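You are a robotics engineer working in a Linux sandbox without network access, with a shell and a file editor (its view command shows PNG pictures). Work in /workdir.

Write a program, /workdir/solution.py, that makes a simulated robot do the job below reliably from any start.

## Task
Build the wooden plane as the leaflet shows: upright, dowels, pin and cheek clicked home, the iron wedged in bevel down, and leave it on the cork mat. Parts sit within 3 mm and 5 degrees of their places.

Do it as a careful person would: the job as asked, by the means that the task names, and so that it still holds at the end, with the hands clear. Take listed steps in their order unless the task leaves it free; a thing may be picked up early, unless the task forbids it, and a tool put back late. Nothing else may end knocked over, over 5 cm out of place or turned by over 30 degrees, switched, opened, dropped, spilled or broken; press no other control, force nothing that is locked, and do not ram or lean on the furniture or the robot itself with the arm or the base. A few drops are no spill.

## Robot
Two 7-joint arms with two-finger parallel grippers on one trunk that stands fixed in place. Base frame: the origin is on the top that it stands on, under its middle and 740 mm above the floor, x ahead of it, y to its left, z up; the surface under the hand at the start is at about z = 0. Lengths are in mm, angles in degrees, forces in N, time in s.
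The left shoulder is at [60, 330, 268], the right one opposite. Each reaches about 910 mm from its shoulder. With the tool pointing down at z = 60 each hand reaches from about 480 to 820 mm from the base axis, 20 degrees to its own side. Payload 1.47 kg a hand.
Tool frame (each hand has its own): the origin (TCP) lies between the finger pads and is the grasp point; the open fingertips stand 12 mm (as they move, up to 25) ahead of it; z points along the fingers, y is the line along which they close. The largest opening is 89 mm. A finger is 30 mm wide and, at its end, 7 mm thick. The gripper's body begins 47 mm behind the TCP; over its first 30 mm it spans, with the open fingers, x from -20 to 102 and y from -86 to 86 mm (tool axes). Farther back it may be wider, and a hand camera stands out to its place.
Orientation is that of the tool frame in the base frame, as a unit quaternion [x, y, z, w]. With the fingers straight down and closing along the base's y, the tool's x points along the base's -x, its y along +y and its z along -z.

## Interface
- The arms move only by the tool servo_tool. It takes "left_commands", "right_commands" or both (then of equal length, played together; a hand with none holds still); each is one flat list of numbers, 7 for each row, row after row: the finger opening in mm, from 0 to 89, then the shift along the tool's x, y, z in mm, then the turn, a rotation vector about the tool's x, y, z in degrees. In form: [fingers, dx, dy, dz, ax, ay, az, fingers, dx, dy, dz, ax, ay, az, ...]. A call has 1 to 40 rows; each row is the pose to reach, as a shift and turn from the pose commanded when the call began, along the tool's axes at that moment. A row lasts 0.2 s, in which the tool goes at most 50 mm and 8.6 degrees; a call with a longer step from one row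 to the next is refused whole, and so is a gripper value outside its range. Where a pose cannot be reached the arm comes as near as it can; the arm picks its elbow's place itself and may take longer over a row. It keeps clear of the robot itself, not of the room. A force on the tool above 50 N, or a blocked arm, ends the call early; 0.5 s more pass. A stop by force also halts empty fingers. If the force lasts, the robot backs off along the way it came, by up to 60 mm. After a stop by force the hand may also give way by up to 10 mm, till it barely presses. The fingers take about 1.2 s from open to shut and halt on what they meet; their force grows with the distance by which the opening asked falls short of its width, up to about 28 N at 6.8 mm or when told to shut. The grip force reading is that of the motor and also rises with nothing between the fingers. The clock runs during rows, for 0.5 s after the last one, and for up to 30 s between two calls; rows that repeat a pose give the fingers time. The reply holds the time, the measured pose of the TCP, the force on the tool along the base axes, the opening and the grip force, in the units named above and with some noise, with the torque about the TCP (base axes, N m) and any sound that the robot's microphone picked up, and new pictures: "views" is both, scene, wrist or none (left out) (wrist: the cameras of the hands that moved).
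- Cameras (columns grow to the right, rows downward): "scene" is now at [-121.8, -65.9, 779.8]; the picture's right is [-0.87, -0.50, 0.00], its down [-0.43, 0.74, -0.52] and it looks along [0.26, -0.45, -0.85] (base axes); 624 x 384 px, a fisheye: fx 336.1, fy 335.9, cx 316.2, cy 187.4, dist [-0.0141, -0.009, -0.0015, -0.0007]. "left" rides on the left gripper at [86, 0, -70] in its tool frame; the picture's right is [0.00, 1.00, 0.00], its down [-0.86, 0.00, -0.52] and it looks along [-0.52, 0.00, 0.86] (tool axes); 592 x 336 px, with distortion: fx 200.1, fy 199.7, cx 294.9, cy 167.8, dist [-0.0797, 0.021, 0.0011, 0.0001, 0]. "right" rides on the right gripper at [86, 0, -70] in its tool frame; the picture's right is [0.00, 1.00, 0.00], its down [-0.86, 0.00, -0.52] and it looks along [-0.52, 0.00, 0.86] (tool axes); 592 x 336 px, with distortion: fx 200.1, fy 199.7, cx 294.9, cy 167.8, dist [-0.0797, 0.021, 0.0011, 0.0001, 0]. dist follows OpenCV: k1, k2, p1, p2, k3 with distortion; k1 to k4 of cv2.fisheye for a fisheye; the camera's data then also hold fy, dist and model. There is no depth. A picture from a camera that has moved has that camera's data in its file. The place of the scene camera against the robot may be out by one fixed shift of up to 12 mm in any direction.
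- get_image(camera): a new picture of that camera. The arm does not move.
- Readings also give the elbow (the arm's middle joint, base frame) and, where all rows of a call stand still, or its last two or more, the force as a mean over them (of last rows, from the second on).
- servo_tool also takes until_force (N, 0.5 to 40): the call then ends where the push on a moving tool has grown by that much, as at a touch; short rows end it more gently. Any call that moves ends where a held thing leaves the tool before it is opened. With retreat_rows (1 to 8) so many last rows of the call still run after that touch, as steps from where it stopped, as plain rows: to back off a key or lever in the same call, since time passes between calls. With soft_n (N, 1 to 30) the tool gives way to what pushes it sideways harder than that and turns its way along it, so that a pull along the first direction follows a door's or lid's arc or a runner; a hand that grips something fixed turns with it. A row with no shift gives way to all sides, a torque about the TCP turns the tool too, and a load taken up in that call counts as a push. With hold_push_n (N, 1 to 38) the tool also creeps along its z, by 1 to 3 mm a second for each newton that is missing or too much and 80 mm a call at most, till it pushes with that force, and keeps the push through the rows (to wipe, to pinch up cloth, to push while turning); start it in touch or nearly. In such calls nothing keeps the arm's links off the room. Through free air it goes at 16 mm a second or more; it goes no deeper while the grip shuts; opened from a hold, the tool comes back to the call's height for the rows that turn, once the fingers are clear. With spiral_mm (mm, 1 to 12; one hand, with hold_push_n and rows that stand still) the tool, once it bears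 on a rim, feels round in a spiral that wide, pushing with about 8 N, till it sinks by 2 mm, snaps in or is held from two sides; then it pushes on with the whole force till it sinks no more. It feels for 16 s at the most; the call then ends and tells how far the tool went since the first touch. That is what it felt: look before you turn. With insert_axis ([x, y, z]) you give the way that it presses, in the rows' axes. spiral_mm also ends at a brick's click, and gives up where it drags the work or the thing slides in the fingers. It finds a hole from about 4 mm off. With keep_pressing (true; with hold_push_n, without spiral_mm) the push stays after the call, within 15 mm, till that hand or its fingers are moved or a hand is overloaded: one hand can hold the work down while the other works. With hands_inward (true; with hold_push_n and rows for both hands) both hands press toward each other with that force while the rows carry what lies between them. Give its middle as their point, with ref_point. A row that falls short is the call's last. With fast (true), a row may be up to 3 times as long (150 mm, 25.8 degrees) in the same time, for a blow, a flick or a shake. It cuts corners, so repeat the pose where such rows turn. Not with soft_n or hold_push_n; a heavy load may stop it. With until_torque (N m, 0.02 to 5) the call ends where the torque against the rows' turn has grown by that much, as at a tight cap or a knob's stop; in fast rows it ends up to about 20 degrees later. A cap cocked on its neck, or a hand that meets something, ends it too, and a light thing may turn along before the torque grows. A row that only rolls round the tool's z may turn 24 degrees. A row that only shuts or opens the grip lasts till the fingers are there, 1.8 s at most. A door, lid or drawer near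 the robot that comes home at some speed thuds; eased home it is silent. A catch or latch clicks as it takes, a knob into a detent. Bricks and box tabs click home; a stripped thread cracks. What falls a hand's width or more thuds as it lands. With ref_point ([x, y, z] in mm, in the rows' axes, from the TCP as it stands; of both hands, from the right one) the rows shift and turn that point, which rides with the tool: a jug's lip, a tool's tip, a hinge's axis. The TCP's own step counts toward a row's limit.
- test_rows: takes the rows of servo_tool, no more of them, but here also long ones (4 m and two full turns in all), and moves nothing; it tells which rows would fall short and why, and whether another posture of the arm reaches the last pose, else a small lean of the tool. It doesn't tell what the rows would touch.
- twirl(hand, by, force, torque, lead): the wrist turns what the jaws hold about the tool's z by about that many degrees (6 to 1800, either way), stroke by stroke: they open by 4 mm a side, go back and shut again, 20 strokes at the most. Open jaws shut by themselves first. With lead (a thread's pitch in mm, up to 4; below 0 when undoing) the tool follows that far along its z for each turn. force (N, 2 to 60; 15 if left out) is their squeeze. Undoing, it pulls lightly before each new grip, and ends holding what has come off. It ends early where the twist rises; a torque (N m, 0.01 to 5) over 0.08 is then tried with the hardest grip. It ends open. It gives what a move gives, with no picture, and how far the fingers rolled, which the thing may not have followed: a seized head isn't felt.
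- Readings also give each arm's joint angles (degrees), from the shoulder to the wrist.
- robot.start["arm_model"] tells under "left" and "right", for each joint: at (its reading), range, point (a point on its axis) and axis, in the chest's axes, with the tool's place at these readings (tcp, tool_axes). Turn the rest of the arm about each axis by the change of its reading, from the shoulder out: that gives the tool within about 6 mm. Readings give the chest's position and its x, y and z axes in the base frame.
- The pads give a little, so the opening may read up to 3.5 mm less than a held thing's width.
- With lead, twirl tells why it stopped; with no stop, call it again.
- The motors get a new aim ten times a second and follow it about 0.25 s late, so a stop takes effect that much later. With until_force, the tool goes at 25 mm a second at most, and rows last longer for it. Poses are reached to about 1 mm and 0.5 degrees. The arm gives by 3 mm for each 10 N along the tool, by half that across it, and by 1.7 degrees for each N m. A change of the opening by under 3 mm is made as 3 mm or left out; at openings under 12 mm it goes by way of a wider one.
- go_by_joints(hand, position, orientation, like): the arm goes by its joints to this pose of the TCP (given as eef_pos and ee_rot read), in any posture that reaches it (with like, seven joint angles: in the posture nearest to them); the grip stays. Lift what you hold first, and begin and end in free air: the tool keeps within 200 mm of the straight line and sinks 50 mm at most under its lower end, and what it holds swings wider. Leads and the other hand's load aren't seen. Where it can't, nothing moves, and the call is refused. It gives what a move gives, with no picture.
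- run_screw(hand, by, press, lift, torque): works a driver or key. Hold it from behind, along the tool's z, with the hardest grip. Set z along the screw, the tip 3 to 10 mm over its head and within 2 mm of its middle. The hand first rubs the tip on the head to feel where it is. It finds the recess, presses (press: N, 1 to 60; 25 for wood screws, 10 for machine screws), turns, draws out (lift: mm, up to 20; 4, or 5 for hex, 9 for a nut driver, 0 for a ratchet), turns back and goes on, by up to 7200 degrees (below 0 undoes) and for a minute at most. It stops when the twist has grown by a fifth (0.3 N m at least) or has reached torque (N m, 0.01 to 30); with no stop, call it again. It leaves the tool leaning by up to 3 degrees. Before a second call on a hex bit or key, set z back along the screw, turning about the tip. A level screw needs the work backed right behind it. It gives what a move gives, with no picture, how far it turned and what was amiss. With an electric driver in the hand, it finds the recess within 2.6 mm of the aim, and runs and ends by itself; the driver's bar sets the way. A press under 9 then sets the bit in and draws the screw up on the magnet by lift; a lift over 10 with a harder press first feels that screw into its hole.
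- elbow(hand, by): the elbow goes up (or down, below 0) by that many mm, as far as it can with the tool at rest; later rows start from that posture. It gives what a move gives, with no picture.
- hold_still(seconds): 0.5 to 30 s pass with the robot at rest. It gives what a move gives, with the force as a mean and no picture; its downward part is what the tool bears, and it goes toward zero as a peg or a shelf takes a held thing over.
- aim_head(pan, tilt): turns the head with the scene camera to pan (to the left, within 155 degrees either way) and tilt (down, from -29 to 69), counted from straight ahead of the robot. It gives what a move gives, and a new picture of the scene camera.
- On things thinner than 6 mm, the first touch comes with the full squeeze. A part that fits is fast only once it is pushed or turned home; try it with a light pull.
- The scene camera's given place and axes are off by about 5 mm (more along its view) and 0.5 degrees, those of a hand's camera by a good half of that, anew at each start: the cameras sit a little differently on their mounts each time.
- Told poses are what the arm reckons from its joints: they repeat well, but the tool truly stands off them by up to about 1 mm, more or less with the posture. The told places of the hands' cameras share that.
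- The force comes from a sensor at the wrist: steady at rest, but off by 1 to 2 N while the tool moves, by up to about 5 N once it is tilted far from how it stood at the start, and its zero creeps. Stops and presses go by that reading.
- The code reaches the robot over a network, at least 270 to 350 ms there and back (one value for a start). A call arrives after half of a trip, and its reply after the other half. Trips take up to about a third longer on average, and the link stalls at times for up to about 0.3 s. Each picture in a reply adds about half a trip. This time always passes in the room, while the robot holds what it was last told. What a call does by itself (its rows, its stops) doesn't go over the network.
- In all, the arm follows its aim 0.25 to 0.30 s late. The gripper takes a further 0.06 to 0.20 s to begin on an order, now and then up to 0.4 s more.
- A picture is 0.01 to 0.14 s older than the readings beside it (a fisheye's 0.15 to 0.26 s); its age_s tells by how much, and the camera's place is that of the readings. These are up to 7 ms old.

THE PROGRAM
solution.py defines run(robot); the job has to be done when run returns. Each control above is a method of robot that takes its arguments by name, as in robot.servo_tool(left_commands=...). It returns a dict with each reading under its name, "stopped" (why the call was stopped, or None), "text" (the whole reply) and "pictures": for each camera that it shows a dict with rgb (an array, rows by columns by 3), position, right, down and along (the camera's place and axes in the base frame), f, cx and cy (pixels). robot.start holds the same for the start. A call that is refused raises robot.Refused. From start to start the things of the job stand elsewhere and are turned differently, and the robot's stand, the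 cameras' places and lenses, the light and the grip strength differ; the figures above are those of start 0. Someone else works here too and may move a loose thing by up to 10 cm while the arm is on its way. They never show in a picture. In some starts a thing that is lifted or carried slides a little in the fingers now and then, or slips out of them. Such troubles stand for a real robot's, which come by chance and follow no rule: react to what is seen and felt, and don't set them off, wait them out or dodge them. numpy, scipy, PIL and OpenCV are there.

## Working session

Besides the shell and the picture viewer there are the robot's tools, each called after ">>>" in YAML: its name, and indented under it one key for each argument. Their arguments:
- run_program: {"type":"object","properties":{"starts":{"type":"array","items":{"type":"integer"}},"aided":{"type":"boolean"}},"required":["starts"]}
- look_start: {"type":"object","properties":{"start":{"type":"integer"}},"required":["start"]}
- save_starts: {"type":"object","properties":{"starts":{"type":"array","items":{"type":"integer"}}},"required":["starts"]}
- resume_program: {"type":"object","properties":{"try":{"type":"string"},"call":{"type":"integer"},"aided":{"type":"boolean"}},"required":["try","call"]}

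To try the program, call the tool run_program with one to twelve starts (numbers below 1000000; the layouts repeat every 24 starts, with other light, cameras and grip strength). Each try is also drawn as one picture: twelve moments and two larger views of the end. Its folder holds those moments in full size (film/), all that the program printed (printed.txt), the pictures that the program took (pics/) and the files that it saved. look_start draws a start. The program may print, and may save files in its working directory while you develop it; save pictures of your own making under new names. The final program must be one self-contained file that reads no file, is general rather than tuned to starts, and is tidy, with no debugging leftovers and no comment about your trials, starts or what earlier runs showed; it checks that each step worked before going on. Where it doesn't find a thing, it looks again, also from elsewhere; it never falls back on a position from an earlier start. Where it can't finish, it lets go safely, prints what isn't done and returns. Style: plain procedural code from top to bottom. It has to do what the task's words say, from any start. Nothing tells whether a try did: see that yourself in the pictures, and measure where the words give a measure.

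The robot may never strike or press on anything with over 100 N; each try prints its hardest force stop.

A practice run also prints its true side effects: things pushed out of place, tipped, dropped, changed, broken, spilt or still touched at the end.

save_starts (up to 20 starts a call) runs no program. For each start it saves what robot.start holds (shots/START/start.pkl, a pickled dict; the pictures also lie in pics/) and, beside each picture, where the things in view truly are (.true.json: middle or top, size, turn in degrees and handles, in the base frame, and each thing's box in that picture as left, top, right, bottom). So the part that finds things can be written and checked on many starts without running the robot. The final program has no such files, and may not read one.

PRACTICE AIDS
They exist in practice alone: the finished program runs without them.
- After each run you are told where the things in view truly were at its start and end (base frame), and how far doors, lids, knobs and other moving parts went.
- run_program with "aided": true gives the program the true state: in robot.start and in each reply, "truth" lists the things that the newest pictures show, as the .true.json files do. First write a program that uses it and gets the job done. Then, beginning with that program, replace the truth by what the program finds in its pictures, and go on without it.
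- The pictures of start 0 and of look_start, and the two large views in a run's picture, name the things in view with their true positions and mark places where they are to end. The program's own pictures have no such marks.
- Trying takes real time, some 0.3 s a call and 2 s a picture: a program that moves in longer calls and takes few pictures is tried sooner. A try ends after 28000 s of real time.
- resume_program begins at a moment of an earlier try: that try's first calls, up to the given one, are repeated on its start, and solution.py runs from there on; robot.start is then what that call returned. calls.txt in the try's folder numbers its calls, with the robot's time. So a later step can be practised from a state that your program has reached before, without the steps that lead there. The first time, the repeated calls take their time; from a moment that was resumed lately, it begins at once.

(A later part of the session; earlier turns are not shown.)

>>> run_program:
  starts: [300,301,302,303,304,305,306,307,308,309,310,311]

```text
start 300: the program ran to its end; ended at 847 s after 403 calls; force stops 0; side effects: none; picture: runs/100_start300/film.png
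truly, at the start (base frame, mm): cork mat top [165.0, -330.0, 4.0], turned -90.0 degrees; cherry plane cheek middle [200.0, -341.0, 9.0], turned -84.0 degrees; heel block middle [159.0, -123.0, 20.0], turned -84.0 degrees; toe block middle [1.0, -148.0, 20.0], turned -110.0 degrees; thick plane iron middle [225.0, -541.0, 18.0], turned -73.0 degrees; plane wedge middle [159.0, -562.0, 21.0], turned -73.0 degrees; plane dowel middle [241.0, -38.0, 36.0], turned -93.0 degrees; plane dowel middle [239.0, -72.0, 36.0], turned -93.0 degrees; plane dowel middle [236.0, -140.0, 36.0], turned -93.0 degrees; plane dowel middle [234.0, -174.0, 36.0], turned -93.0 degrees; brass cross pin middle [237.0, -106.0, 36.0], turned -93.0 degrees; walnut plane cheek middle [21.0, -584.0, 5.0], turned -76.0 degrees; wooden plane leaflet middle [461.0, -220.0, 133.0], turned -77.0 degrees; ribbed rest middle [192.0, -551.0, 8.0], turned -73.0 degrees; dowel block middle [237.0, -106.0, 12.0], turned -93.0 degrees; raised panel middle [225.0, 108.0, 9.0], turned -90.0 degrees
truly, at the end (base frame, mm): cork mat top [165.0, -330.0, 4.0], turned -90.0 degrees; cherry plane cheek middle [277.0, -332.0, 30.0], turned -90.0 degrees; heel block middle [252.0, -294.0, 30.0], turned -90.0 degrees; toe block middle [252.0, -394.0, 30.0], turned -90.0 degrees; thick plane iron middle [252.0, -312.0, 46.0], turned -90.0 degrees; plane wedge middle [253.0, -318.0, 51.0], turned -90.0 degrees; brass cross pin middle [251.0, -339.0, 39.0], turned -90.0 degrees; walnut plane cheek middle [227.0, -332.0, 30.0], turned -90.0 degrees; wooden plane leaflet middle [461.0, -220.0, 133.0], turned -77.0 degrees; dowel block middle [241.0, -106.0, 12.0], turned -93.0 degrees; ribbed rest middle [192.0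, -551.0, 8.0], turned -73.0 degrees; panelled door leaflet middle [479.0, 420.0, 133.0], turned -90.0 degrees; raised panel middle [225.0, 200.0, 9.0], turned -90.0 degrees; raised panel middle [225.0, 108.0, 9.0], turned -90.0 degrees
The plane is built.

start 301: the program ran to its end; ended at 894 s after 464 calls; force stops 0; side effects: none; picture: runs/100_start301/film.png
truly, at the start (base frame, mm): cork mat top [165.0, -330.0, 4.0], turned -90.0 degrees; cherry plane cheek middle [201.0, -338.0, 9.0], turned -90.0 degrees; heel block middle [191.0, -128.0, 20.0], turned -91.0 degrees; toe block middle [88.0, -105.0, 20.0], turned -75.0 degrees; thick plane iron middle [277.0, -573.0, 18.0], turned -111.0 degrees; plane wedge middle [212.0, -548.0, 21.0], turned -111.0 degrees; plane dowel middle [266.0, -57.0, 36.0], turned -84.0 degrees; plane dowel middle [273.0, -125.0, 36.0], turned -84.0 degrees; plane dowel middle [276.0, -158.0, 36.0], turned -84.0 degrees; brass cross pin middle [270.0, -91.0, 36.0], turned -84.0 degrees; walnut plane cheek middle [4.0, -565.0, 5.0], turned -102.0 degrees; wooden plane leaflet middle [475.0, -253.0, 133.0], turned -90.0 degrees; dowel block middle [270.0, -91.0, 12.0], turned -84.0 degrees; ribbed rest middle [245.0, -561.0, 8.0], turned -111.0 degrees; raised panel middle [225.0, 108.0, 9.0], turned -90.0 degrees
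truly, at the end (base frame, mm): cork mat top [165.0, -330.0, 4.0], turned -90.0 degrees; cherry plane cheek middle [278.0, -333.0, 30.0], turned -90.0 degrees; heel block middle [253.0, -295.0, 30.0], turned -90.0 degrees; toe block middle [253.0, -394.0, 30.0], turned -90.0 degrees; thick plane iron middle [254.0, -313.0, 46.0], turned -90.0 degrees; plane wedge middle [254.0, -318.0, 52.0], turned -91.0 degrees; brass cross pin middle [251.0, -340.0, 39.0], turned -90.0 degrees; walnut plane cheek middle [228.0, -333.0, 30.0], turned -90.0 degrees; wooden plane leaflet middle [475.0, -253.0, 133.0], turned -90.0 degrees; ribbed rest middle [244.0, -560.0, 8.0], turned -111.0 degrees; dowel block middle [270.0, -91.0, 12.0], turned -86.0 degrees; panelled door leaflet middle [479.0, 420.0, 133.0], turned -90.0 degrees; raised panel middle [225.0, 200.0, 9.0], turned -90.0 degrees; raised panel middle [225.0, 108.0, 9.0], turned -90.0 degrees
Could not wedge the iron in: the part has slid in the fingers.
The plane is built.

start 302: the program ran to its end; ended at 734 s after 352 calls; force stops 0; side effects: none; picture: runs/100_start302/film.png
truly, at the start (base frame, mm): cork mat top [165.0, -330.0, 4.0], turned -90.0 degrees; cherry plane cheek middle [187.0, -329.0, 9.0], turned -98.0 degrees; heel block middle [166.0, -74.0, 20.0], turned -69.0 degrees; toe block middle [31.0, -143.0, 20.0], turned -113.0 degrees; thick plane iron middle [219.0, -569.0, 18.0], turned -86.0 degrees; plane wedge middle [149.0, -574.0, 21.0], turned -86.0 degrees; plane dowel middle [253.0, -39.0, 36.0], turned -73.0 degrees; plane dowel middle [263.0, -71.0, 36.0], turned -73.0 degrees; plane dowel middle [283.0, -136.0, 36.0], turned -73.0 degrees; plane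 dowel middle [293.0, -169.0, 36.0], turned -73.0 degrees; brass cross pin middle [273.0, -104.0, 36.0], turned -73.0 degrees; walnut plane cheek middle [38.0, -569.0, 5.0], turned -100.0 degrees; ribbed rest middle [184.0, -571.0, 8.0], turned -86.0 degrees; wooden plane leaflet middle [448.0, -228.0, 133.0], turned -88.0 degrees; dowel block middle [273.0, -104.0, 12.0], turned -73.0 degrees; raised panel middle [225.0, 108.0, 9.0], turned -90.0 degrees
truly, at the end (base frame, mm): cork mat top [165.0, -330.0, 4.0], turned -90.0 degrees; cherry plane cheek middle [278.0, -335.0, 30.0], turned -90.0 degrees; heel block middle [253.0, -297.0, 30.0], turned -90.0 degrees; toe block middle [254.0, -396.0, 30.0], turned -90.0 degrees; thick plane iron middle [252.0, -315.0, 46.0], turned -90.0 degrees; plane wedge middle [254.0, -320.0, 52.0], turned -90.0 degrees; plane dowel middle [251.0, -263.0, 28.0], turned -90.0 degrees; plane dowel middle [251.0, -309.0, 20.0], turned -90.0 degrees; plane dowel middle [252.0, -389.0, 18.0], turned -90.0 degrees; plane dowel middle [252.0, -411.0, 34.0], turned -90.0 degrees; brass cross pin middle [252.0, -342.0, 39.0], turned -90.0 degrees; walnut plane cheek middle [229.0, -335.0, 30.0], turned -90.0 degrees; wooden plane leaflet middle [448.0, -228.0, 133.0], turned -88.0 degrees; dowel block middle [272.0, -104.0, 12.0], turned -73.0 degrees; ribbed rest middle [184.0, -571.0, 8.0], turned -86.0 degrees; panelled door leaflet middle [479.0, 420.0, 133.0], turned -90.0 degrees
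The plane is built.

start 303: the program ran to its end; ended at 753 s after 382 calls; force stops 0; side effects: none; picture: runs/100_start303/film.png
truly, at the start (base frame, mm): cork mat top [165.0, -330.0, 4.0], turned -90.0 degrees; cherry plane cheek middle [216.0, -337.0, 9.0], turned -91.0 degrees; heel block middle [156.0, -82.0, 20.0], turned -100.0 degrees; toe block middle [48.0, -126.0, 20.0], turned -64.0 degrees; thick plane iron middle [233.0, -602.0, 18.0], turned -119.0 degrees; plane wedge middle [171.0, -568.0, 21.0], turned -119.0 degrees; plane dowel middle [255.0, -103.0, 36.0], turned -90.0 degrees; plane dowel middle [255.0, -137.0, 36.0], turned -90.0 degrees; brass cross pin middle [255.0, -69.0, 36.0], turned -90.0 degrees; walnut plane cheek middle [-9.0, -564.0, 5.0], turned -86.0 degrees; wooden plane leaflet middle [468.0, -262.0, 133.0], turned -87.0 degrees; dowel block middle [255.0, -69.0, 12.0], turned -90.0 degrees; ribbed rest middle [202.0, -585.0, 8.0], turned -119.0 degrees; raised panel middle [225.0, 108.0, 9.0], turned -90.0 degrees; raised panel middle [225.0, 200.0, 9.0], turned -90.0 degrees
truly, at the end (base frame, mm): cork mat top [165.0, -330.0, 4.0], turned -90.0 degrees; cherry plane cheek middle [277.0, -333.0, 30.0], turned -90.0 degrees; heel block middle [253.0, -295.0, 30.0], turned -90.0 degrees; toe block middle [252.0, -394.0, 30.0], turned -90.0 degrees; thick plane iron middle [252.0, -313.0, 46.0], turned -90.0 degrees; plane wedge middle [252.0, -318.0, 51.0], turned -90.0 degrees; brass cross pin middle [251.0, -339.0, 39.0], turned -90.0 degrees; walnut plane cheek middle [228.0, -333.0, 30.0], turned -90.0 degrees; wooden plane leaflet middle [468.0, -262.0, 133.0], turned -87.0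 degrees; dowel block middle [255.0, -69.0, 12.0], turned -90.0 degrees; ribbed rest middle [202.0, -585.0, 8.0], turned -119.0 degrees; panelled door leaflet middle [479.0, 420.0, 133.0], turned -90.0 degrees; raised panel middle [225.0, 200.0, 9.0], turned -90.0 degrees; raised panel middle [225.0, 108.0, 9.0], turned -90.0 degrees
The plane is built.

start 304: the program ran to its end; ended at 752 s after 355 calls; force stops 0; side effects: none; picture: runs/100_start304/film.png
truly, at the start (base frame, mm): cork mat top [165.0, -330.0, 4.0], turned -90.0 degrees; cherry plane cheek middle [213.0, -336.0, 9.0], turned -95.0 degrees; heel block middle [172.0, -92.0, 20.0], turned -78.0 degrees; toe block middle [39.0, -109.0, 20.0], turned -115.0 degrees; thick plane iron middle [229.0, -575.0, 18.0], turned -70.0 degrees; plane wedge middle [163.0, -598.0, 21.0], turned -70.0 degrees; plane dowel middle [261.0, -15.0, 36.0], turned -87.0 degrees; plane dowel middle [263.0, -49.0, 36.0], turned -87.0 degrees; plane dowel middle [267.0, -117.0, 36.0], turned -87.0 degrees; plane dowel middle [269.0, -151.0, 36.0], turned -87.0 degrees; brass cross pin middle [265.0, -83.0, 36.0], turned -87.0 degrees; walnut plane cheek middle [8.0, -561.0, 5.0], turned -79.0 degrees; dowel block middle [265.0, -83.0, 12.0], turned -87.0 degrees; raised panel middle [225.0, 108.0, 9.0], turned -90.0 degrees; ribbed rest middle [196.0, -587.0, 8.0], turned -70.0 degrees; wooden plane leaflet middle [444.0, -347.0, 133.0], turned -85.0 degrees
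truly, at the end (base frame, mm): cork mat top [165.0, -330.0, 4.0], turned -90.0 degrees; cherry plane cheek middle [277.0, -333.0, 30.0], turned -90.0 degrees; heel block middle [252.0, -295.0, 30.0], turned -90.0 degrees; toe block middle [252.0, -394.0, 30.0], turned -90.0 degrees; thick plane iron middle [252.0, -314.0, 46.0], turned -90.0 degrees; plane wedge middle [252.0, -318.0, 52.0], turned -90.0 degrees; plane dowel middle [251.0, -261.0, 28.0], turned -90.0 degrees; plane dowel middle [251.0, -307.0, 20.0], turned -90.0 degrees; plane dowel middle [251.0, -387.0, 18.0], turned -90.0 degrees; plane dowel middle [251.0, -409.0, 34.0], turned -90.0 degrees; brass cross pin middle [251.0, -340.0, 39.0], turned -90.0 degrees; walnut plane cheek middle [228.0, -333.0, 30.0], turned -90.0 degrees; wooden plane leaflet middle [444.0, -347.0, 133.0], turned -85.0 degrees; dowel block middle [264.0, -83.0, 12.0], turned -87.0 degrees; ribbed rest middle [196.0, -587.0, 8.0], turned -70.0 degrees; panelled door leaflet middle [479.0, 420.0, 133.0], turned -90.0 degrees
The plane is built.

start 305: the program ran to its end; ended at 937 s after 470 calls; force stops 0; side effects: none; picture: runs/100_start305/film.png
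truly, at the start (base frame, mm): cork mat top [165.0, -330.0, 4.0], turned -90.0 degrees; cherry plane cheek middle [176.0, -333.0, 9.0], turned -91.0 degrees; heel block middle [151.0, -97.0, 20.0], turned -85.0 degrees; toe block middle [50.0, -145.0, 20.0], turned -71.0 degrees; thick plane iron middle [254.0, -583.0, 18.0], turned -86.0 degrees; plane wedge middle [184.0, -587.0, 21.0], turned -86.0 degrees; plane dowel middle [283.0, -106.0, 36.0], turned -94.0 degrees; plane dowel middle [281.0, -140.0, 36.0], turned -94.0 degrees; brass cross pin middle [286.0, -73.0, 36.0], turned -94.0 degrees; walnut plane cheek middle [95.0, -604.0, 5.0], turned -90.0 degrees; dowel block middle [286.0, -73.0, 12.0], turned -94.0 degrees; ribbed rest middle [219.0, -585.0, 8.0], turned -86.0 degrees; raised panel middle [225.0, 108.0, 9.0], turned -90.0 degrees; wooden plane leaflet middle [465.0, -400.0, 133.0], turned -105.0 degrees
truly, at the end (base frame, mm): cork mat top [165.0, -330.0, 4.0], turned -90.0 degrees; cherry plane cheek middle [278.0, -335.0, 30.0], turned -91.0 degrees; heel block middle [253.0, -297.0, 30.0], turned -91.0 degrees; toe block middle [252.0, -397.0, 30.0], turned -91.0 degrees; thick plane iron middle [253.0, -316.0, 46.0], turned -91.0 degrees; plane wedge middle [253.0, -321.0, 52.0], turned -90.0 degrees; brass cross pin middle [251.0, -342.0, 39.0], turned -91.0 degrees; walnut plane cheek middle [228.0, -335.0, 30.0], turned -91.0 degrees; wooden plane leaflet middle [465.0, -400.0, 133.0], turned -105.0 degrees; dowel block middle [286.0, -73.0, 12.0], turned -94.0 degrees; ribbed rest middle [219.0, -585.0, 8.0], turned -86.0 degrees; panelled door leaflet middle [479.0, 420.0, 133.0], turned -90.0 degrees; raised panel middle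 [225.0, 200.0, 9.0], turned -90.0 degrees; raised panel middle [225.0, 108.0, 9.0], turned -90.0 degrees
Could not roll the body upright: the body did not roll onto its sole.
Could not roll the body upright: the body did not roll onto its sole.
The plane is built.

start 306: the program ran to its end; ended at 786 s after 382 calls; force stops 0; side effects: none; picture: runs/100_start306/film.png
truly, at the start (base frame, mm): cork mat top [165.0, -330.0, 4.0], turned -90.0 degrees; cherry plane cheek middle [217.0, -320.0, 9.0], turned -86.0 degrees; heel block middle [145.0, -77.0, 20.0], turned -97.0 degrees; toe block middle [4.0, -153.0, 20.0], turned -106.0 degrees; thick plane iron middle [266.0, -576.0, 18.0], turned -67.0 degrees; plane wedge middle [202.0, -604.0, 21.0], turned -67.0 degrees; plane dowel middle [238.0, -40.0, 36.0], turned -83.0 degrees; plane dowel middle [242.0, -74.0, 36.0], turned -83.0 degrees; plane dowel middle [250.0, -141.0, 36.0], turned -83.0 degrees; plane dowel middle [255.0, -175.0, 36.0], turned -83.0 degrees; brass cross pin middle [246.0, -107.0, 36.0], turned -83.0 degrees; walnut plane cheek middle [64.0, -616.0, 5.0], turned -72.0 degrees; wooden plane leaflet middle [476.0, -197.0, 133.0], turned -87.0 degrees; dowel block middle [246.0, -107.0, 12.0], turned -83.0 degrees; ribbed rest middle [234.0, -590.0, 8.0], turned -67.0 degrees; raised panel middle [225.0, 108.0, 9.0], turned -90.0 degrees
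truly, at the end (base frame, mm): cork mat top [165.0, -330.0, 4.0], turned -90.0 degrees; cherry plane cheek middle [278.0, -334.0, 30.0], turned -90.0 degrees; heel block middle [254.0, -296.0, 30.0], turned -90.0 degrees; toe block middle [253.0, -396.0, 30.0], turned -90.0 degrees; thick plane iron middle [253.0, -315.0, 46.0], turned -91.0 degrees; plane wedge middle [254.0, -319.0, 52.0], turned -90.0 degrees; plane dowel middle [252.0, -262.0, 28.0], turned -90.0 degrees; plane dowel middle [252.0, -308.0, 20.0], turned -90.0 degrees; plane dowel middle [251.0, -388.0, 18.0], turned -90.0 degrees; plane dowel middle [251.0, -410.0, 34.0], turned 90.0 degrees; brass cross pin middle [252.0, -341.0, 39.0], turned -90.0 degrees; walnut plane cheek middle [229.0, -334.0, 30.0], turned -90.0 degrees; wooden plane leaflet middle [476.0, -197.0, 133.0], turned -87.0 degrees; dowel block middle [247.0, -107.0, 12.0], turned -83.0 degrees; ribbed rest middle [234.0, -590.0, 8.0], turned -67.0 degrees; panelled door leaflet middle [479.0, 420.0, 133.0], turned -90.0 degrees
The plane is built.

start 307: the program ran to its end; ended at 715 s after 348 calls; force stops 0; side effects: none; picture: runs/100_start307/film.png
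truly, at the start (base frame, mm): cork mat top [165.0, -330.0, 4.0], turned -90.0 degrees; cherry plane cheek middle [204.0, -331.0, 9.0], turned -103.0 degrees; heel block middle [175.0, -110.0, 20.0], turned -68.0 degrees; toe block middle [57.0, -132.0, 20.0], turned -83.0 degrees; thick plane iron middle [267.0, -596.0, 18.0], turned -93.0 degrees; plane wedge middle [197.0, -593.0, 21.0], turned -93.0 degrees; plane dowel middle [269.0, -34.0, 36.0], turned -88.0 degrees; plane dowel middle [271.0, -68.0, 36.0], turned -88.0 degrees; plane dowel middle [273.0, -136.0, 36.0], turned -88.0 degrees; plane dowel middle [274.0, -170.0, 36.0], turned -88.0 degrees; brass cross pin middle [272.0, -102.0, 36.0], turned -88.0 degrees; walnut plane cheek middle [90.0, -577.0, 5.0], turned -83.0 degrees; dowel block middle [272.0, -102.0, 12.0], turned -88.0 degrees; wooden plane leaflet middle [456.0, -329.0, 133.0], turned -101.0 degrees; ribbed rest middle [232.0, -595.0, 8.0], turned -93.0 degrees; raised panel middle [225.0, 108.0, 9.0], turned -90.0 degrees
truly, at the end (base frame, mm): cork mat top [165.0, -330.0, 4.0], turned -90.0 degrees; cherry plane cheek middle [276.0, -332.0, 30.0], turned -90.0 degrees; heel block middle [252.0, -294.0, 30.0], turned -90.0 degrees; toe block middle [252.0, -393.0, 30.0], turned -90.0 degrees; thick plane iron middle [252.0, -312.0, 46.0], turned -90.0 degrees; plane wedge middle [252.0, -318.0, 52.0], turned -90.0 degrees; brass cross pin middle [250.0, -339.0, 39.0], turned -90.0 degrees; walnut plane cheek middle [227.0, -332.0, 30.0], turned -90.0 degrees; wooden plane leaflet middle [456.0, -329.0, 133.0], turned -101.0 degrees; dowel block middle [270.0, -102.0, 12.0], turned -88.0 degrees; ribbed rest middle [232.0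, -595.0, 8.0], turned -93.0 degrees; panelled door leaflet middle [479.0, 420.0, 133.0], turned -90.0 degrees; raised panel middle [225.0, 200.0, 9.0], turned -90.0 degrees; raised panel middle [225.0, 108.0, 9.0], turned -90.0 degrees
The plane is built.

start 308: the program ran to its end; ended at 760 s after 384 calls; force stops 0; side effects: none; picture: runs/100_start308/film.png
truly, at the start (base frame, mm): cork mat top [165.0, -330.0, 4.0], turned -90.0 degrees; cherry plane cheek middle [223.0, -337.0, 9.0], turned -90.0 degrees; heel block middle [142.0, -88.0, 20.0], turned -80.0 degrees; toe block middle [46.0, -113.0, 20.0], turned -73.0 degrees; thick plane iron middle [240.0, -545.0, 18.0], turned -69.0 degrees; plane wedge middle [175.0, -570.0, 21.0], turned -69.0 degrees; walnut plane cheek middle [6.0, -558.0, 5.0], turned -103.0 degrees; wooden plane leaflet middle [467.0, -374.0, 133.0], turned -106.0 degrees; dowel block middle [228.0, -59.0, 12.0], turned -81.0 degrees; ribbed rest middle [208.0, -557.0, 8.0], turned -69.0 degrees; raised panel middle [225.0, 108.0, 9.0], turned -90.0 degrees; raised panel middle [225.0, 200.0, 9.0], turned -90.0 degrees
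truly, at the end (base frame, mm): cork mat top [165.0, -330.0, 4.0], turned -90.0 degrees; cherry plane cheek middle [276.0, -337.0, 30.0], turned -91.0 degrees; heel block middle [251.0, -299.0, 30.0], turned -91.0 degrees; toe block middle [251.0, -398.0, 30.0], turned -91.0 degrees; thick plane iron middle [252.0, -317.0, 46.0], turned -90.0 degrees; plane wedge middle [252.0, -322.0, 52.0], turned -90.0 degrees; brass cross pin middle [250.0, -343.0, 39.0], turned -90.0 degrees; walnut plane cheek middle [226.0, -336.0, 30.0], turned -91.0 degrees; wooden plane leaflet middle [467.0, -374.0, 133.0], turned -106.0 degrees; ribbed rest middle [207.0, -557.0, 8.0], turned -69.0 degrees; dowel block middle [228.0, -59.0, 12.0], turned -81.0 degrees; panelled door leaflet middle [479.0, 420.0, 133.0], turned -90.0 degrees; raised panel middle [225.0, 200.0, 9.0], turned -90.0 degrees; raised panel middle [225.0, 108.0, 9.0], turned -90.0 degrees
The plane is built.

start 309: the program ran to its end; ended at 736 s after 357 calls; force stops 0; side effects: none; picture: runs/100_start309/film.png
truly, at the start (base frame, mm): cork mat top [165.0, -330.0, 4.0], turned -90.0 degrees; cherry plane cheek middle [178.0, -329.0, 9.0], turned -92.0 degrees; heel block middle [197.0, -131.0, 20.0], turned -91.0 degrees; toe block middle [70.0, -97.0, 20.0], turned -102.0 degrees; thick plane iron middle [254.0, -536.0, 18.0], turned -66.0 degrees; walnut plane cheek middle [10.0, -573.0, 5.0], turned -98.0 degrees; wooden plane leaflet middle [433.0, -317.0, 133.0], turned -91.0 degrees; ribbed rest middle [222.0, -551.0, 8.0], turned -66.0 degrees; dowel block middle [270.0, -103.0, 12.0], turned -86.0 degrees; raised panel middle [225.0, 108.0, 9.0], turned -90.0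 degrees
truly, at the end (base frame, mm): cork mat top [165.0, -330.0, 4.0], turned -90.0 degrees; cherry plane cheek middle [277.0, -333.0, 30.0], turned -90.0 degrees; heel block middle [252.0, -296.0, 30.0], turned -90.0 degrees; toe block middle [252.0, -395.0, 30.0], turned -90.0 degrees; thick plane iron middle [252.0, -314.0, 46.0], turned -90.0 degrees; plane wedge middle [251.0, -319.0, 52.0], turned -90.0 degrees; brass cross pin middle [250.0, -340.0, 39.0], turned -90.0 degrees; walnut plane cheek middle [227.0, -333.0, 30.0], turned -90.0 degrees; wooden plane leaflet middle [433.0, -317.0, 133.0], turned -91.0 degrees; dowel block middle [268.0, -103.0, 12.0], turned -85.0 degrees; ribbed rest middle [222.0, -551.0, 8.0], turned -66.0 degrees; panelled door leaflet middle [479.0, 420.0, 133.0], turned -90.0 degrees; raised panel middle [225.0, 200.0, 9.0], turned -90.0 degrees; raised panel middle [225.0, 108.0, 9.0], turned -90.0 degrees
The plane is built.

start 310: the program ran to its end; ended at 872 s after 400 calls; force stops 0; side effects: none; picture: runs/100_start310/film.png
truly, at the start (base frame, mm): cork mat top [165.0, -330.0, 4.0], turned -90.0 degrees; cherry plane cheek middle [187.0, -323.0, 9.0], turned -98.0 degrees; heel block middle [150.0, -118.0, 20.0], turned -75.0 degrees; toe block middle [20.0, -103.0, 20.0], turned -91.0 degrees; thick plane iron middle [231.0, -547.0, 18.0], turned -92.0 degrees; plane wedge middle [161.0, -545.0, 21.0], turned -92.0 degrees; plane dowel middle [258.0, -78.0, 36.0], turned -90.0 degrees; plane dowel middle [259.0, -146.0, 36.0], turned -90.0 degrees; plane dowel middle [259.0, -180.0, 36.0], turned -90.0 degrees; brass cross pin middle [258.0, -112.0, 36.0], turned -90.0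 degrees; walnut plane cheek middle [41.0, -612.0, 5.0], turned -85.0 degrees; wooden plane leaflet middle [451.0, -292.0, 133.0], turned -96.0 degrees; dowel block middle [258.0, -112.0, 12.0], turned -90.0 degrees; ribbed rest middle [196.0, -546.0, 8.0], turned -92.0 degrees; raised panel middle [225.0, 108.0, 9.0], turned -90.0 degrees; raised panel middle [225.0, 200.0, 9.0], turned -90.0 degrees
truly, at the end (base frame, mm): cork mat top [165.0, -330.0, 4.0], turned -90.0 degrees; cherry plane cheek middle [278.0, -333.0, 30.0], turned -89.0 degrees; heel block middle [253.0, -295.0, 30.0], turned -90.0 degrees; toe block middle [254.0, -394.0, 30.0], turned -90.0 degrees; thick plane iron middle [253.0, -314.0, 46.0], turned -90.0 degrees; plane wedge middle [253.0, -318.0, 52.0], turned -89.0 degrees; brass cross pin middle [252.0, -340.0, 39.0], turned -89.0 degrees; walnut plane cheek middle [229.0, -333.0, 30.0], turned -89.0 degrees; wooden plane leaflet middle [451.0, -292.0, 133.0], turned -96.0 degrees; dowel block middle [259.0, -112.0, 12.0], turned -89.0 degrees; ribbed rest middle [196.0, -546.0, 8.0], turned -92.0 degrees; panelled door leaflet middle [479.0, 420.0, 133.0], turned -90.0 degrees; raised panel middle [225.0, 200.0, 9.0], turned -90.0 degrees; raised panel middle [225.0, 108.0, 9.0], turned -90.0 degrees
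Could not fit the toe block: the part has slid in the fingers.
The plane is built.

start 311: the program ran to its end; ended at 831 s after 404 calls; force stops 0; side effects: none; picture: runs/100_start311/film.png
truly, at the start (base frame, mm): cork mat top [165.0, -330.0, 4.0], turned -90.0 degrees; cherry plane cheek middle [206.0, -334.0, 9.0], turned -70.0 degrees; heel block middle [174.0, -80.0, 20.0], turned -57.0 degrees; toe block middle [5.0, -154.0, 20.0], turned -85.0 degrees; thick plane iron middle [278.0, -521.0, 18.0], turned -78.0 degrees; plane wedge middle [209.0, -536.0, 21.0], turned -78.0 degrees; plane dowel middle [266.0, -28.0, 36.0], turned -90.0 degrees; plane dowel middle [266.0, -62.0, 36.0], turned -90.0 degrees; plane dowel middle [265.0, -130.0, 36.0], turned -90.0 degrees; plane dowel middle [265.0, -164.0, 36.0], turned -90.0 degrees; brass cross pin middle [265.0, -96.0, 36.0], turned -90.0 degrees; walnut plane cheek middle [88.0, -603.0, 5.0], turned -82.0 degrees; wooden plane leaflet middle [418.0, -220.0, 133.0], turned -87.0 degrees; dowel block middle [265.0, -96.0, 12.0], turned -90.0 degrees; raised panel middle [225.0, 108.0, 9.0], turned -90.0 degrees; raised panel middle [225.0, 200.0, 9.0], turned -90.0 degrees
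truly, at the end (base frame, mm): cork mat top [165.0, -330.0, 4.0], turned -90.0 degrees; cherry plane cheek middle [277.0, -333.0, 30.0], turned -91.0 degrees; heel block middle [252.0, -295.0, 30.0], turned -91.0 degrees; toe block middle [251.0, -395.0, 30.0], turned -91.0 degrees; thick plane iron middle [252.0, -314.0, 46.0], turned -91.0 degrees; plane wedge middle [253.0, -319.0, 52.0], turned -91.0 degrees; plane dowel middle [251.0, -261.0, 28.0], turned 89.0 degrees; plane dowel middle [251.0, -307.0, 20.0], turned 89.0 degrees; plane dowel middle [250.0, -387.0, 19.0], turned -91.0 degrees; plane dowel middle [250.0, -409.0, 35.0], turned 89.0 degrees; brass cross pin middle [250.0, -340.0, 39.0], turned 89.0 degrees; walnut plane cheek middle [227.0, -333.0, 30.0], turned -91.0 degrees; wooden plane leaflet middle [418.0, -220.0, 133.0], turned -87.0 degrees; ribbed rest middle [243.0, -529.0, 8.0], turned -78.0 degrees; dowel block middle [268.0, -96.0, 12.0], turned -90.0 degrees; panelled door leaflet middle [479.0, 420.0, 133.0], turned -90.0 degrees
The plane is built.
```

```bash
cd /workdir && cat > /tmp/m.py <<'E'
import cv2,numpy as np,sys,glob
ims=[]
for d in sorted(glob.glob('runs/%s_start*'%sys.argv[1])):
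    fs=sorted(glob.glob(d+'/pics/*_right.png'),key=lambda f:int(f.split('/')[-1].split('_')[0]))
    im=cv2.imread(fs[-1])[0:260,170:420]; im=cv2.resize(np.clip(im*1.4,0,255).astype(np.uint8),None,fx=1.3,fy=1.3)
    cv2.putText(im,d[-3:],(5,20),0,0.7,(0,255,255),2); ims.append(im)
cv2.imwrite('/tmp/m.png',np.vstack([np.hstack(ims[k:k+4]) for k in range(0,len(ims),4)]))
E
python /tmp/m.py 100; ls runs/100_start305/pics | grep right.png | tr '\n' ' '
```

```text
000_right.png 005_right.png 007_right.png 010_right.png 012_right.png 015_right.png 017_right.png 020_right.png 023_right.png 025_right.png 028_right.png 030_right.png 039_right.png 057_right.png 062_right.png 072_right.png 077_right.png 091_right.png 101_right.png 106_right.png 120_right.png 129_right.png 134_right.png 156_right.png 165_right.png 169_right.png 184_right.png 193_right.png 197_right.png 212_right.png 216_right.png 222_right.png 237_right.png 243_right.png 247_right.png 252_right.png 268_right.png 273_right.png 277_right.png 283_right.png 304_right.png 309_right.png 314_right.png 329_right.png 333_right.png 341_right.png 348_right.png 352_right.png 357_right.png 372_right.png 376_right.png 384_right.png 391_right.png 395_right.png 401_right.png 406_right.png 420_right.png 425_right.png 432_right.png 437_right.png 452_right.png 456_right.png 461_right.png 479_right.png 483_right.png 489_right.png 505_right.png 506_right.png 515_right.png 516_right.png 
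```

View /tmp/m.png

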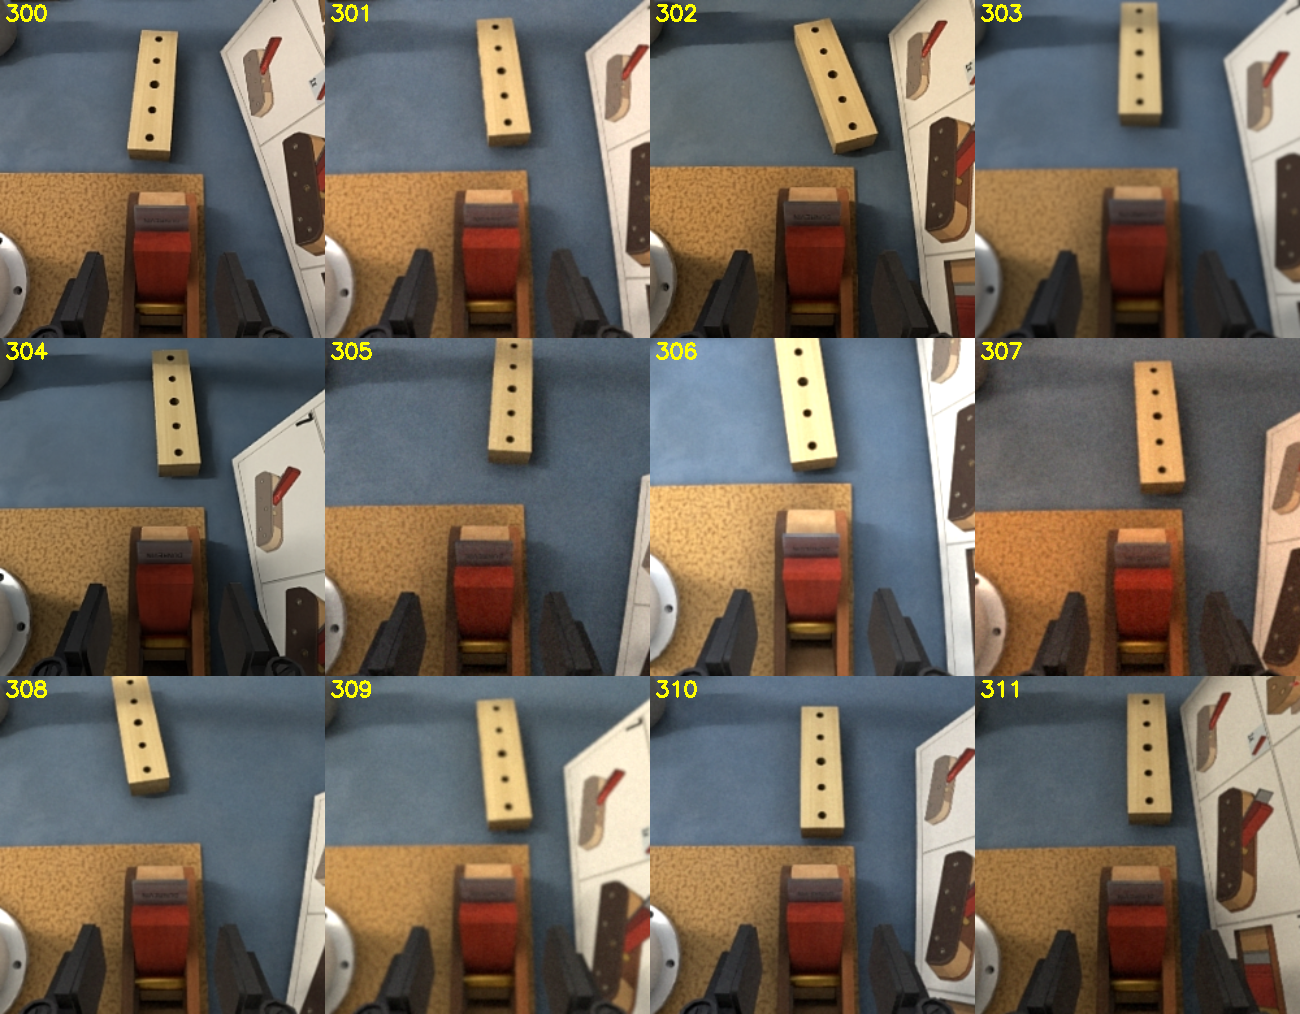

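```bash
cd /workdir && md5sum solution.py src_v12/solution_final.txt && wc -l solution.py && grep -n "def roll_over" -A75 solution.py
```

```text
a63ee98b5733bd2a87ab9bbb99f23b6a  solution.py
a63ee98b5733bd2a87ab9bbb99f23b6a  src_v12/solution_final.txt
1743 solution.py
1513:def roll_over():
1514-    """Rolls the body over the edge of its sole with the shut fingertips, which stroke up its top as they push."""
1515-    def pushing(angle, gap):
1516-        _, y, z = apply(turn(x=angle), [0, 52, 49])
1517-        return pinch(3, y + gap, z - 8, 180, -25, 0)
1518-
1519-    locate("body", [pushing(0, -26)], height=85)
1520-    lay_body(slack=6)
1521-    body, _ = locate("body", [pushing(0, -26)], height=85)
1522-    set_fingers(0)
1523-    move(raised(body @ pushing(0, 18), 35))
1524-    if feel(body @ pushing(0, 18), 6):
1525-        raise Setback("the fingers met something on their way down")
1526-    stroke = [body @ pushing(angle, np.interp(angle, (0, 30), (16, 8))) for angle in np.linspace(0, 55, 19)]
1527-    follow(stroke, until_force=10)
1528-    move(raised(state["aim"], 60))
1529-    set_fingers(89)
1530-    upright = spot(look(), "upright", body @ shift(0, -33, 0))
1531-    if upright is None:
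1532-        raise Setback("the body did not roll onto its sole")
1533-    state["at"]["upright"] = upright
1534-
1535-
1536-def set_upright():
1537-    grips = [shift(x, 0, 42) @ down(180, -35) for x in (-20, -35, -50, -65)]
1538-    grips += [shift(x, 0, 42) @ down(yaw, lean) for x, yaw, lean in ((-75, 180, -50), (65, 0, -35), (75, 0, -50))]
1539-    bring("upright", grips, 58, state["at"]["mat"] @ flat(86, 0, MAT_TOP, -90), prism(rectangle(95, 29), 0, 52))
1540-
1541-
1542-def on_bed(name, bed):
1543-    """The pose of a blade whose thick end is seen on the bed, or None."""
1544-    picture, (thick_end, thin_end) = look(), (BLADES[name][side * BLADES[name][:, 0] > 0] for side in (-1, 1))
1545-    butt = [(name, np.vstack([thick_end, 0.65 * thick_end + 0.35 * thin_end]))]
1546-    seen, fitting = best_fit(fit_outline([picture], butt, bed @ shift(x, 0, 0)) for x in (0, -10, -20, -30))
1547-    return seen if fitting > 0.5 and abs((inverse(bed) @ seen)[1, 3]) < 5 and apart(bed, seen)[1] < 8 else None
1548-
1549-
1550-def leave_on_bed(name, bed):
1551-    """Lets go of a blade in the throat and gives its pose there."""
1552-    release(raised(state["tool"] @ shift(0, 0, -30), 40))
1553-    seen = on_bed(name, bed)
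1554-    if seen is None:
1555-        raise Setback("it is not seen in the body")
1556-    return seen
1557-
1558-
1559-def feed_blade(name, grips, bed):
1560-    """Takes a blade from its rest and feeds it down the bed into the throat; gives the bed as felt, and the grip."""
1561-    mouth, near, lift = (71.5, -18, 1.2) if name == "iron" else (54, -6.7, 0.5)
1562-    source, grip = locate(name, grips, bed, 80)
1563-    if name == "iron" and source[2, 3] < REST_TOP - 1:
1564-        grip = raised(grip, 4)
1565-    grip = grasp(source, grip, 38, BLADES[name])
1566-    state["sites"].setdefault(name, source)
1567-    move(raised(source @ grip, 10), 4)
1568-    move(raised(source @ grip, 105), 15)
1569-    back, across = -bed[:3, 0], bed[:3, 1]
1570-    seat = bed @ shift(0, 0, 1.8) @ grip
1571-    if not travel(raised(shift(*back * (mouth + 8)) @ seat, 45), seat):
1572-        raise Setback("the arm did not get over the body")
1573-    move(shift(*back * (mouth + 8)) @ seat, 10)
1574-    place = feed(seat, back, mouth - 3, [across * 1.2 * side for side in (0, 1, -1, 2, -2, 3, -3)], early=4.5)
1575-    bed = shift(*(place[:3, 3] - seat[:3, 3])) @ bed
1576-    state["held"], state["clear height"] = None, 102.0
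1577-    feel(bed @ shift(near, 0, lift) @ grip, 8, 2)
1578-    if name == "iron":
1579-        feel(bed @ shift(0, 0, -0.5) @ grip, 5, 1)
1580-    return bed, grip
1581-
1582-
1583-def lay_in_throat(name, grips):
1584-    """Lays a blade in the throat, unless it has slipped in; gives its place, the grip and its pose as seen."""
1585-    bed = locate("upright", [shift(-20, 0, 42) @ down(180, -35)], height=90)[0] @ IN_BODY[name]
1586-    if name in state["sites"]:
1587-        grip = hover_over(bed, grips, None, 80)
1588-        if grip is None:
```

```bash
cd /workdir && cat runs/100_start305/printed.txt | head -60; ls runs/100_start305/pics | grep png | sed -n 1,400p | tr '\n' ' ' | tail -c 2500
```

```text
Could not roll the body upright: the body did not roll onto its sole.
Could not roll the body upright: the body did not roll onto its sole.
The plane is built.
000_left.png 000_right.png 000_scene.png 005_right.png 007_right.png 010_right.png 012_right.png 015_right.png 017_right.png 020_right.png 023_right.png 025_right.png 028_right.png 030_right.png 039_right.png 057_right.png 062_right.png 072_right.png 077_right.png 091_right.png 101_right.png 106_right.png 120_right.png 129_right.png 134_right.png 156_right.png 165_right.png 169_right.png 184_right.png 193_right.png 197_right.png 212_right.png 216_right.png 222_right.png 237_right.png 243_right.png 247_right.png 252_right.png 268_right.png 273_right.png 277_right.png 283_right.png 304_right.png 309_right.png 314_right.png 329_right.png 333_right.png 341_right.png 348_right.png 352_right.png 357_right.png 372_right.png 376_right.png 384_right.png 391_right.png 395_right.png 401_right.png 406_right.png 420_right.png 425_right.png 432_right.png 437_right.png 452_right.png 456_right.png 461_right.png 479_right.png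 483_right.png 489_right.png 505_right.png 506_right.png 515_right.png 516_right.png 
```

```bash
cd /workdir && python3 - <<'E'
from PIL import Image, ImageDraw
ns=[304,309,314,329,333,341,348,352,357,372,376,384]
W,H=592,336
im=Image.new('RGB',(W*3,H*4))
for i,n in enumerate(ns):
    p=Image.open(f'runs/100_start305/pics/{n:03d}_right.png').convert('RGB')
    ImageDraw.Draw(p).text((5,5),str(n),fill=(255,255,0))
    im.paste(p,((i%3)*W,(i//3)*H))
im.save('/tmp/r305.png')
E
sed -n 325,386p runs/100_start305/calls.txt | cut -c1-220
```

```text
325 641.4 s test_rows
326 643.0 s servo_tool
327 643.4 s test_rows
328 643.8 s get_image
329 645.2 s test_rows
330 653.8 s servo_tool
331 654.2 s test_rows
332 654.5 s get_image
333 658.1 s servo_tool
334 659.8 s servo_tool
335 663.6 s servo_tool
336 668.5 s servo_tool
337 670.2 s servo_tool
338 672.9 s servo_tool
339 673.3 s get_image
340 676.2 s servo_tool
341 677.7 s servo_tool
342 679.3 s servo_tool
343 679.6 s test_rows
344 681.2 s servo_tool
345 681.6 s test_rows
346 682.0 s get_image
347 683.3 s test_rows
348 684.8 s servo_tool
349 685.2 s test_rows
350 685.6 s get_image
351 687.5 s test_rows
352 687.8 s test_rows
353 696.4 s servo_tool
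354 696.7 s test_rows
355 697.1 s get_image
356 698.9 s test_rows
357 699.3 s test_rows
358 700.6 s servo_tool
359 701.0 s test_rows
360 701.3 s get_image
361 703.5 s servo_tool
362 708.6 s servo_tool
363 710.8 s servo_tool
364 712.4 s servo_tool
365 713.9 s servo_tool
366 716.6 s servo_tool
367 718.1 s servo_tool
368 720.0 s servo_tool
369 722.3 s servo_tool
370 723.4 s test_rows
371 723.8 s test_rows
372 725.4 s servo_tool
373 725.7 s test_rows
374 726.1 s get_image
375 727.4 s test_rows
376 736.0 s servo_tool
377 736.3 s test_rows
378 736.7 s get_image
379 740.3 s servo_tool
380 742.0 s servo_tool
381 745.7 s servo_tool
382 750.6 s servo_tool
383 752.3 s servo_tool
384 755.0 s servo_tool
385 755.4 s get_image
386 756.6 s test_rows
```

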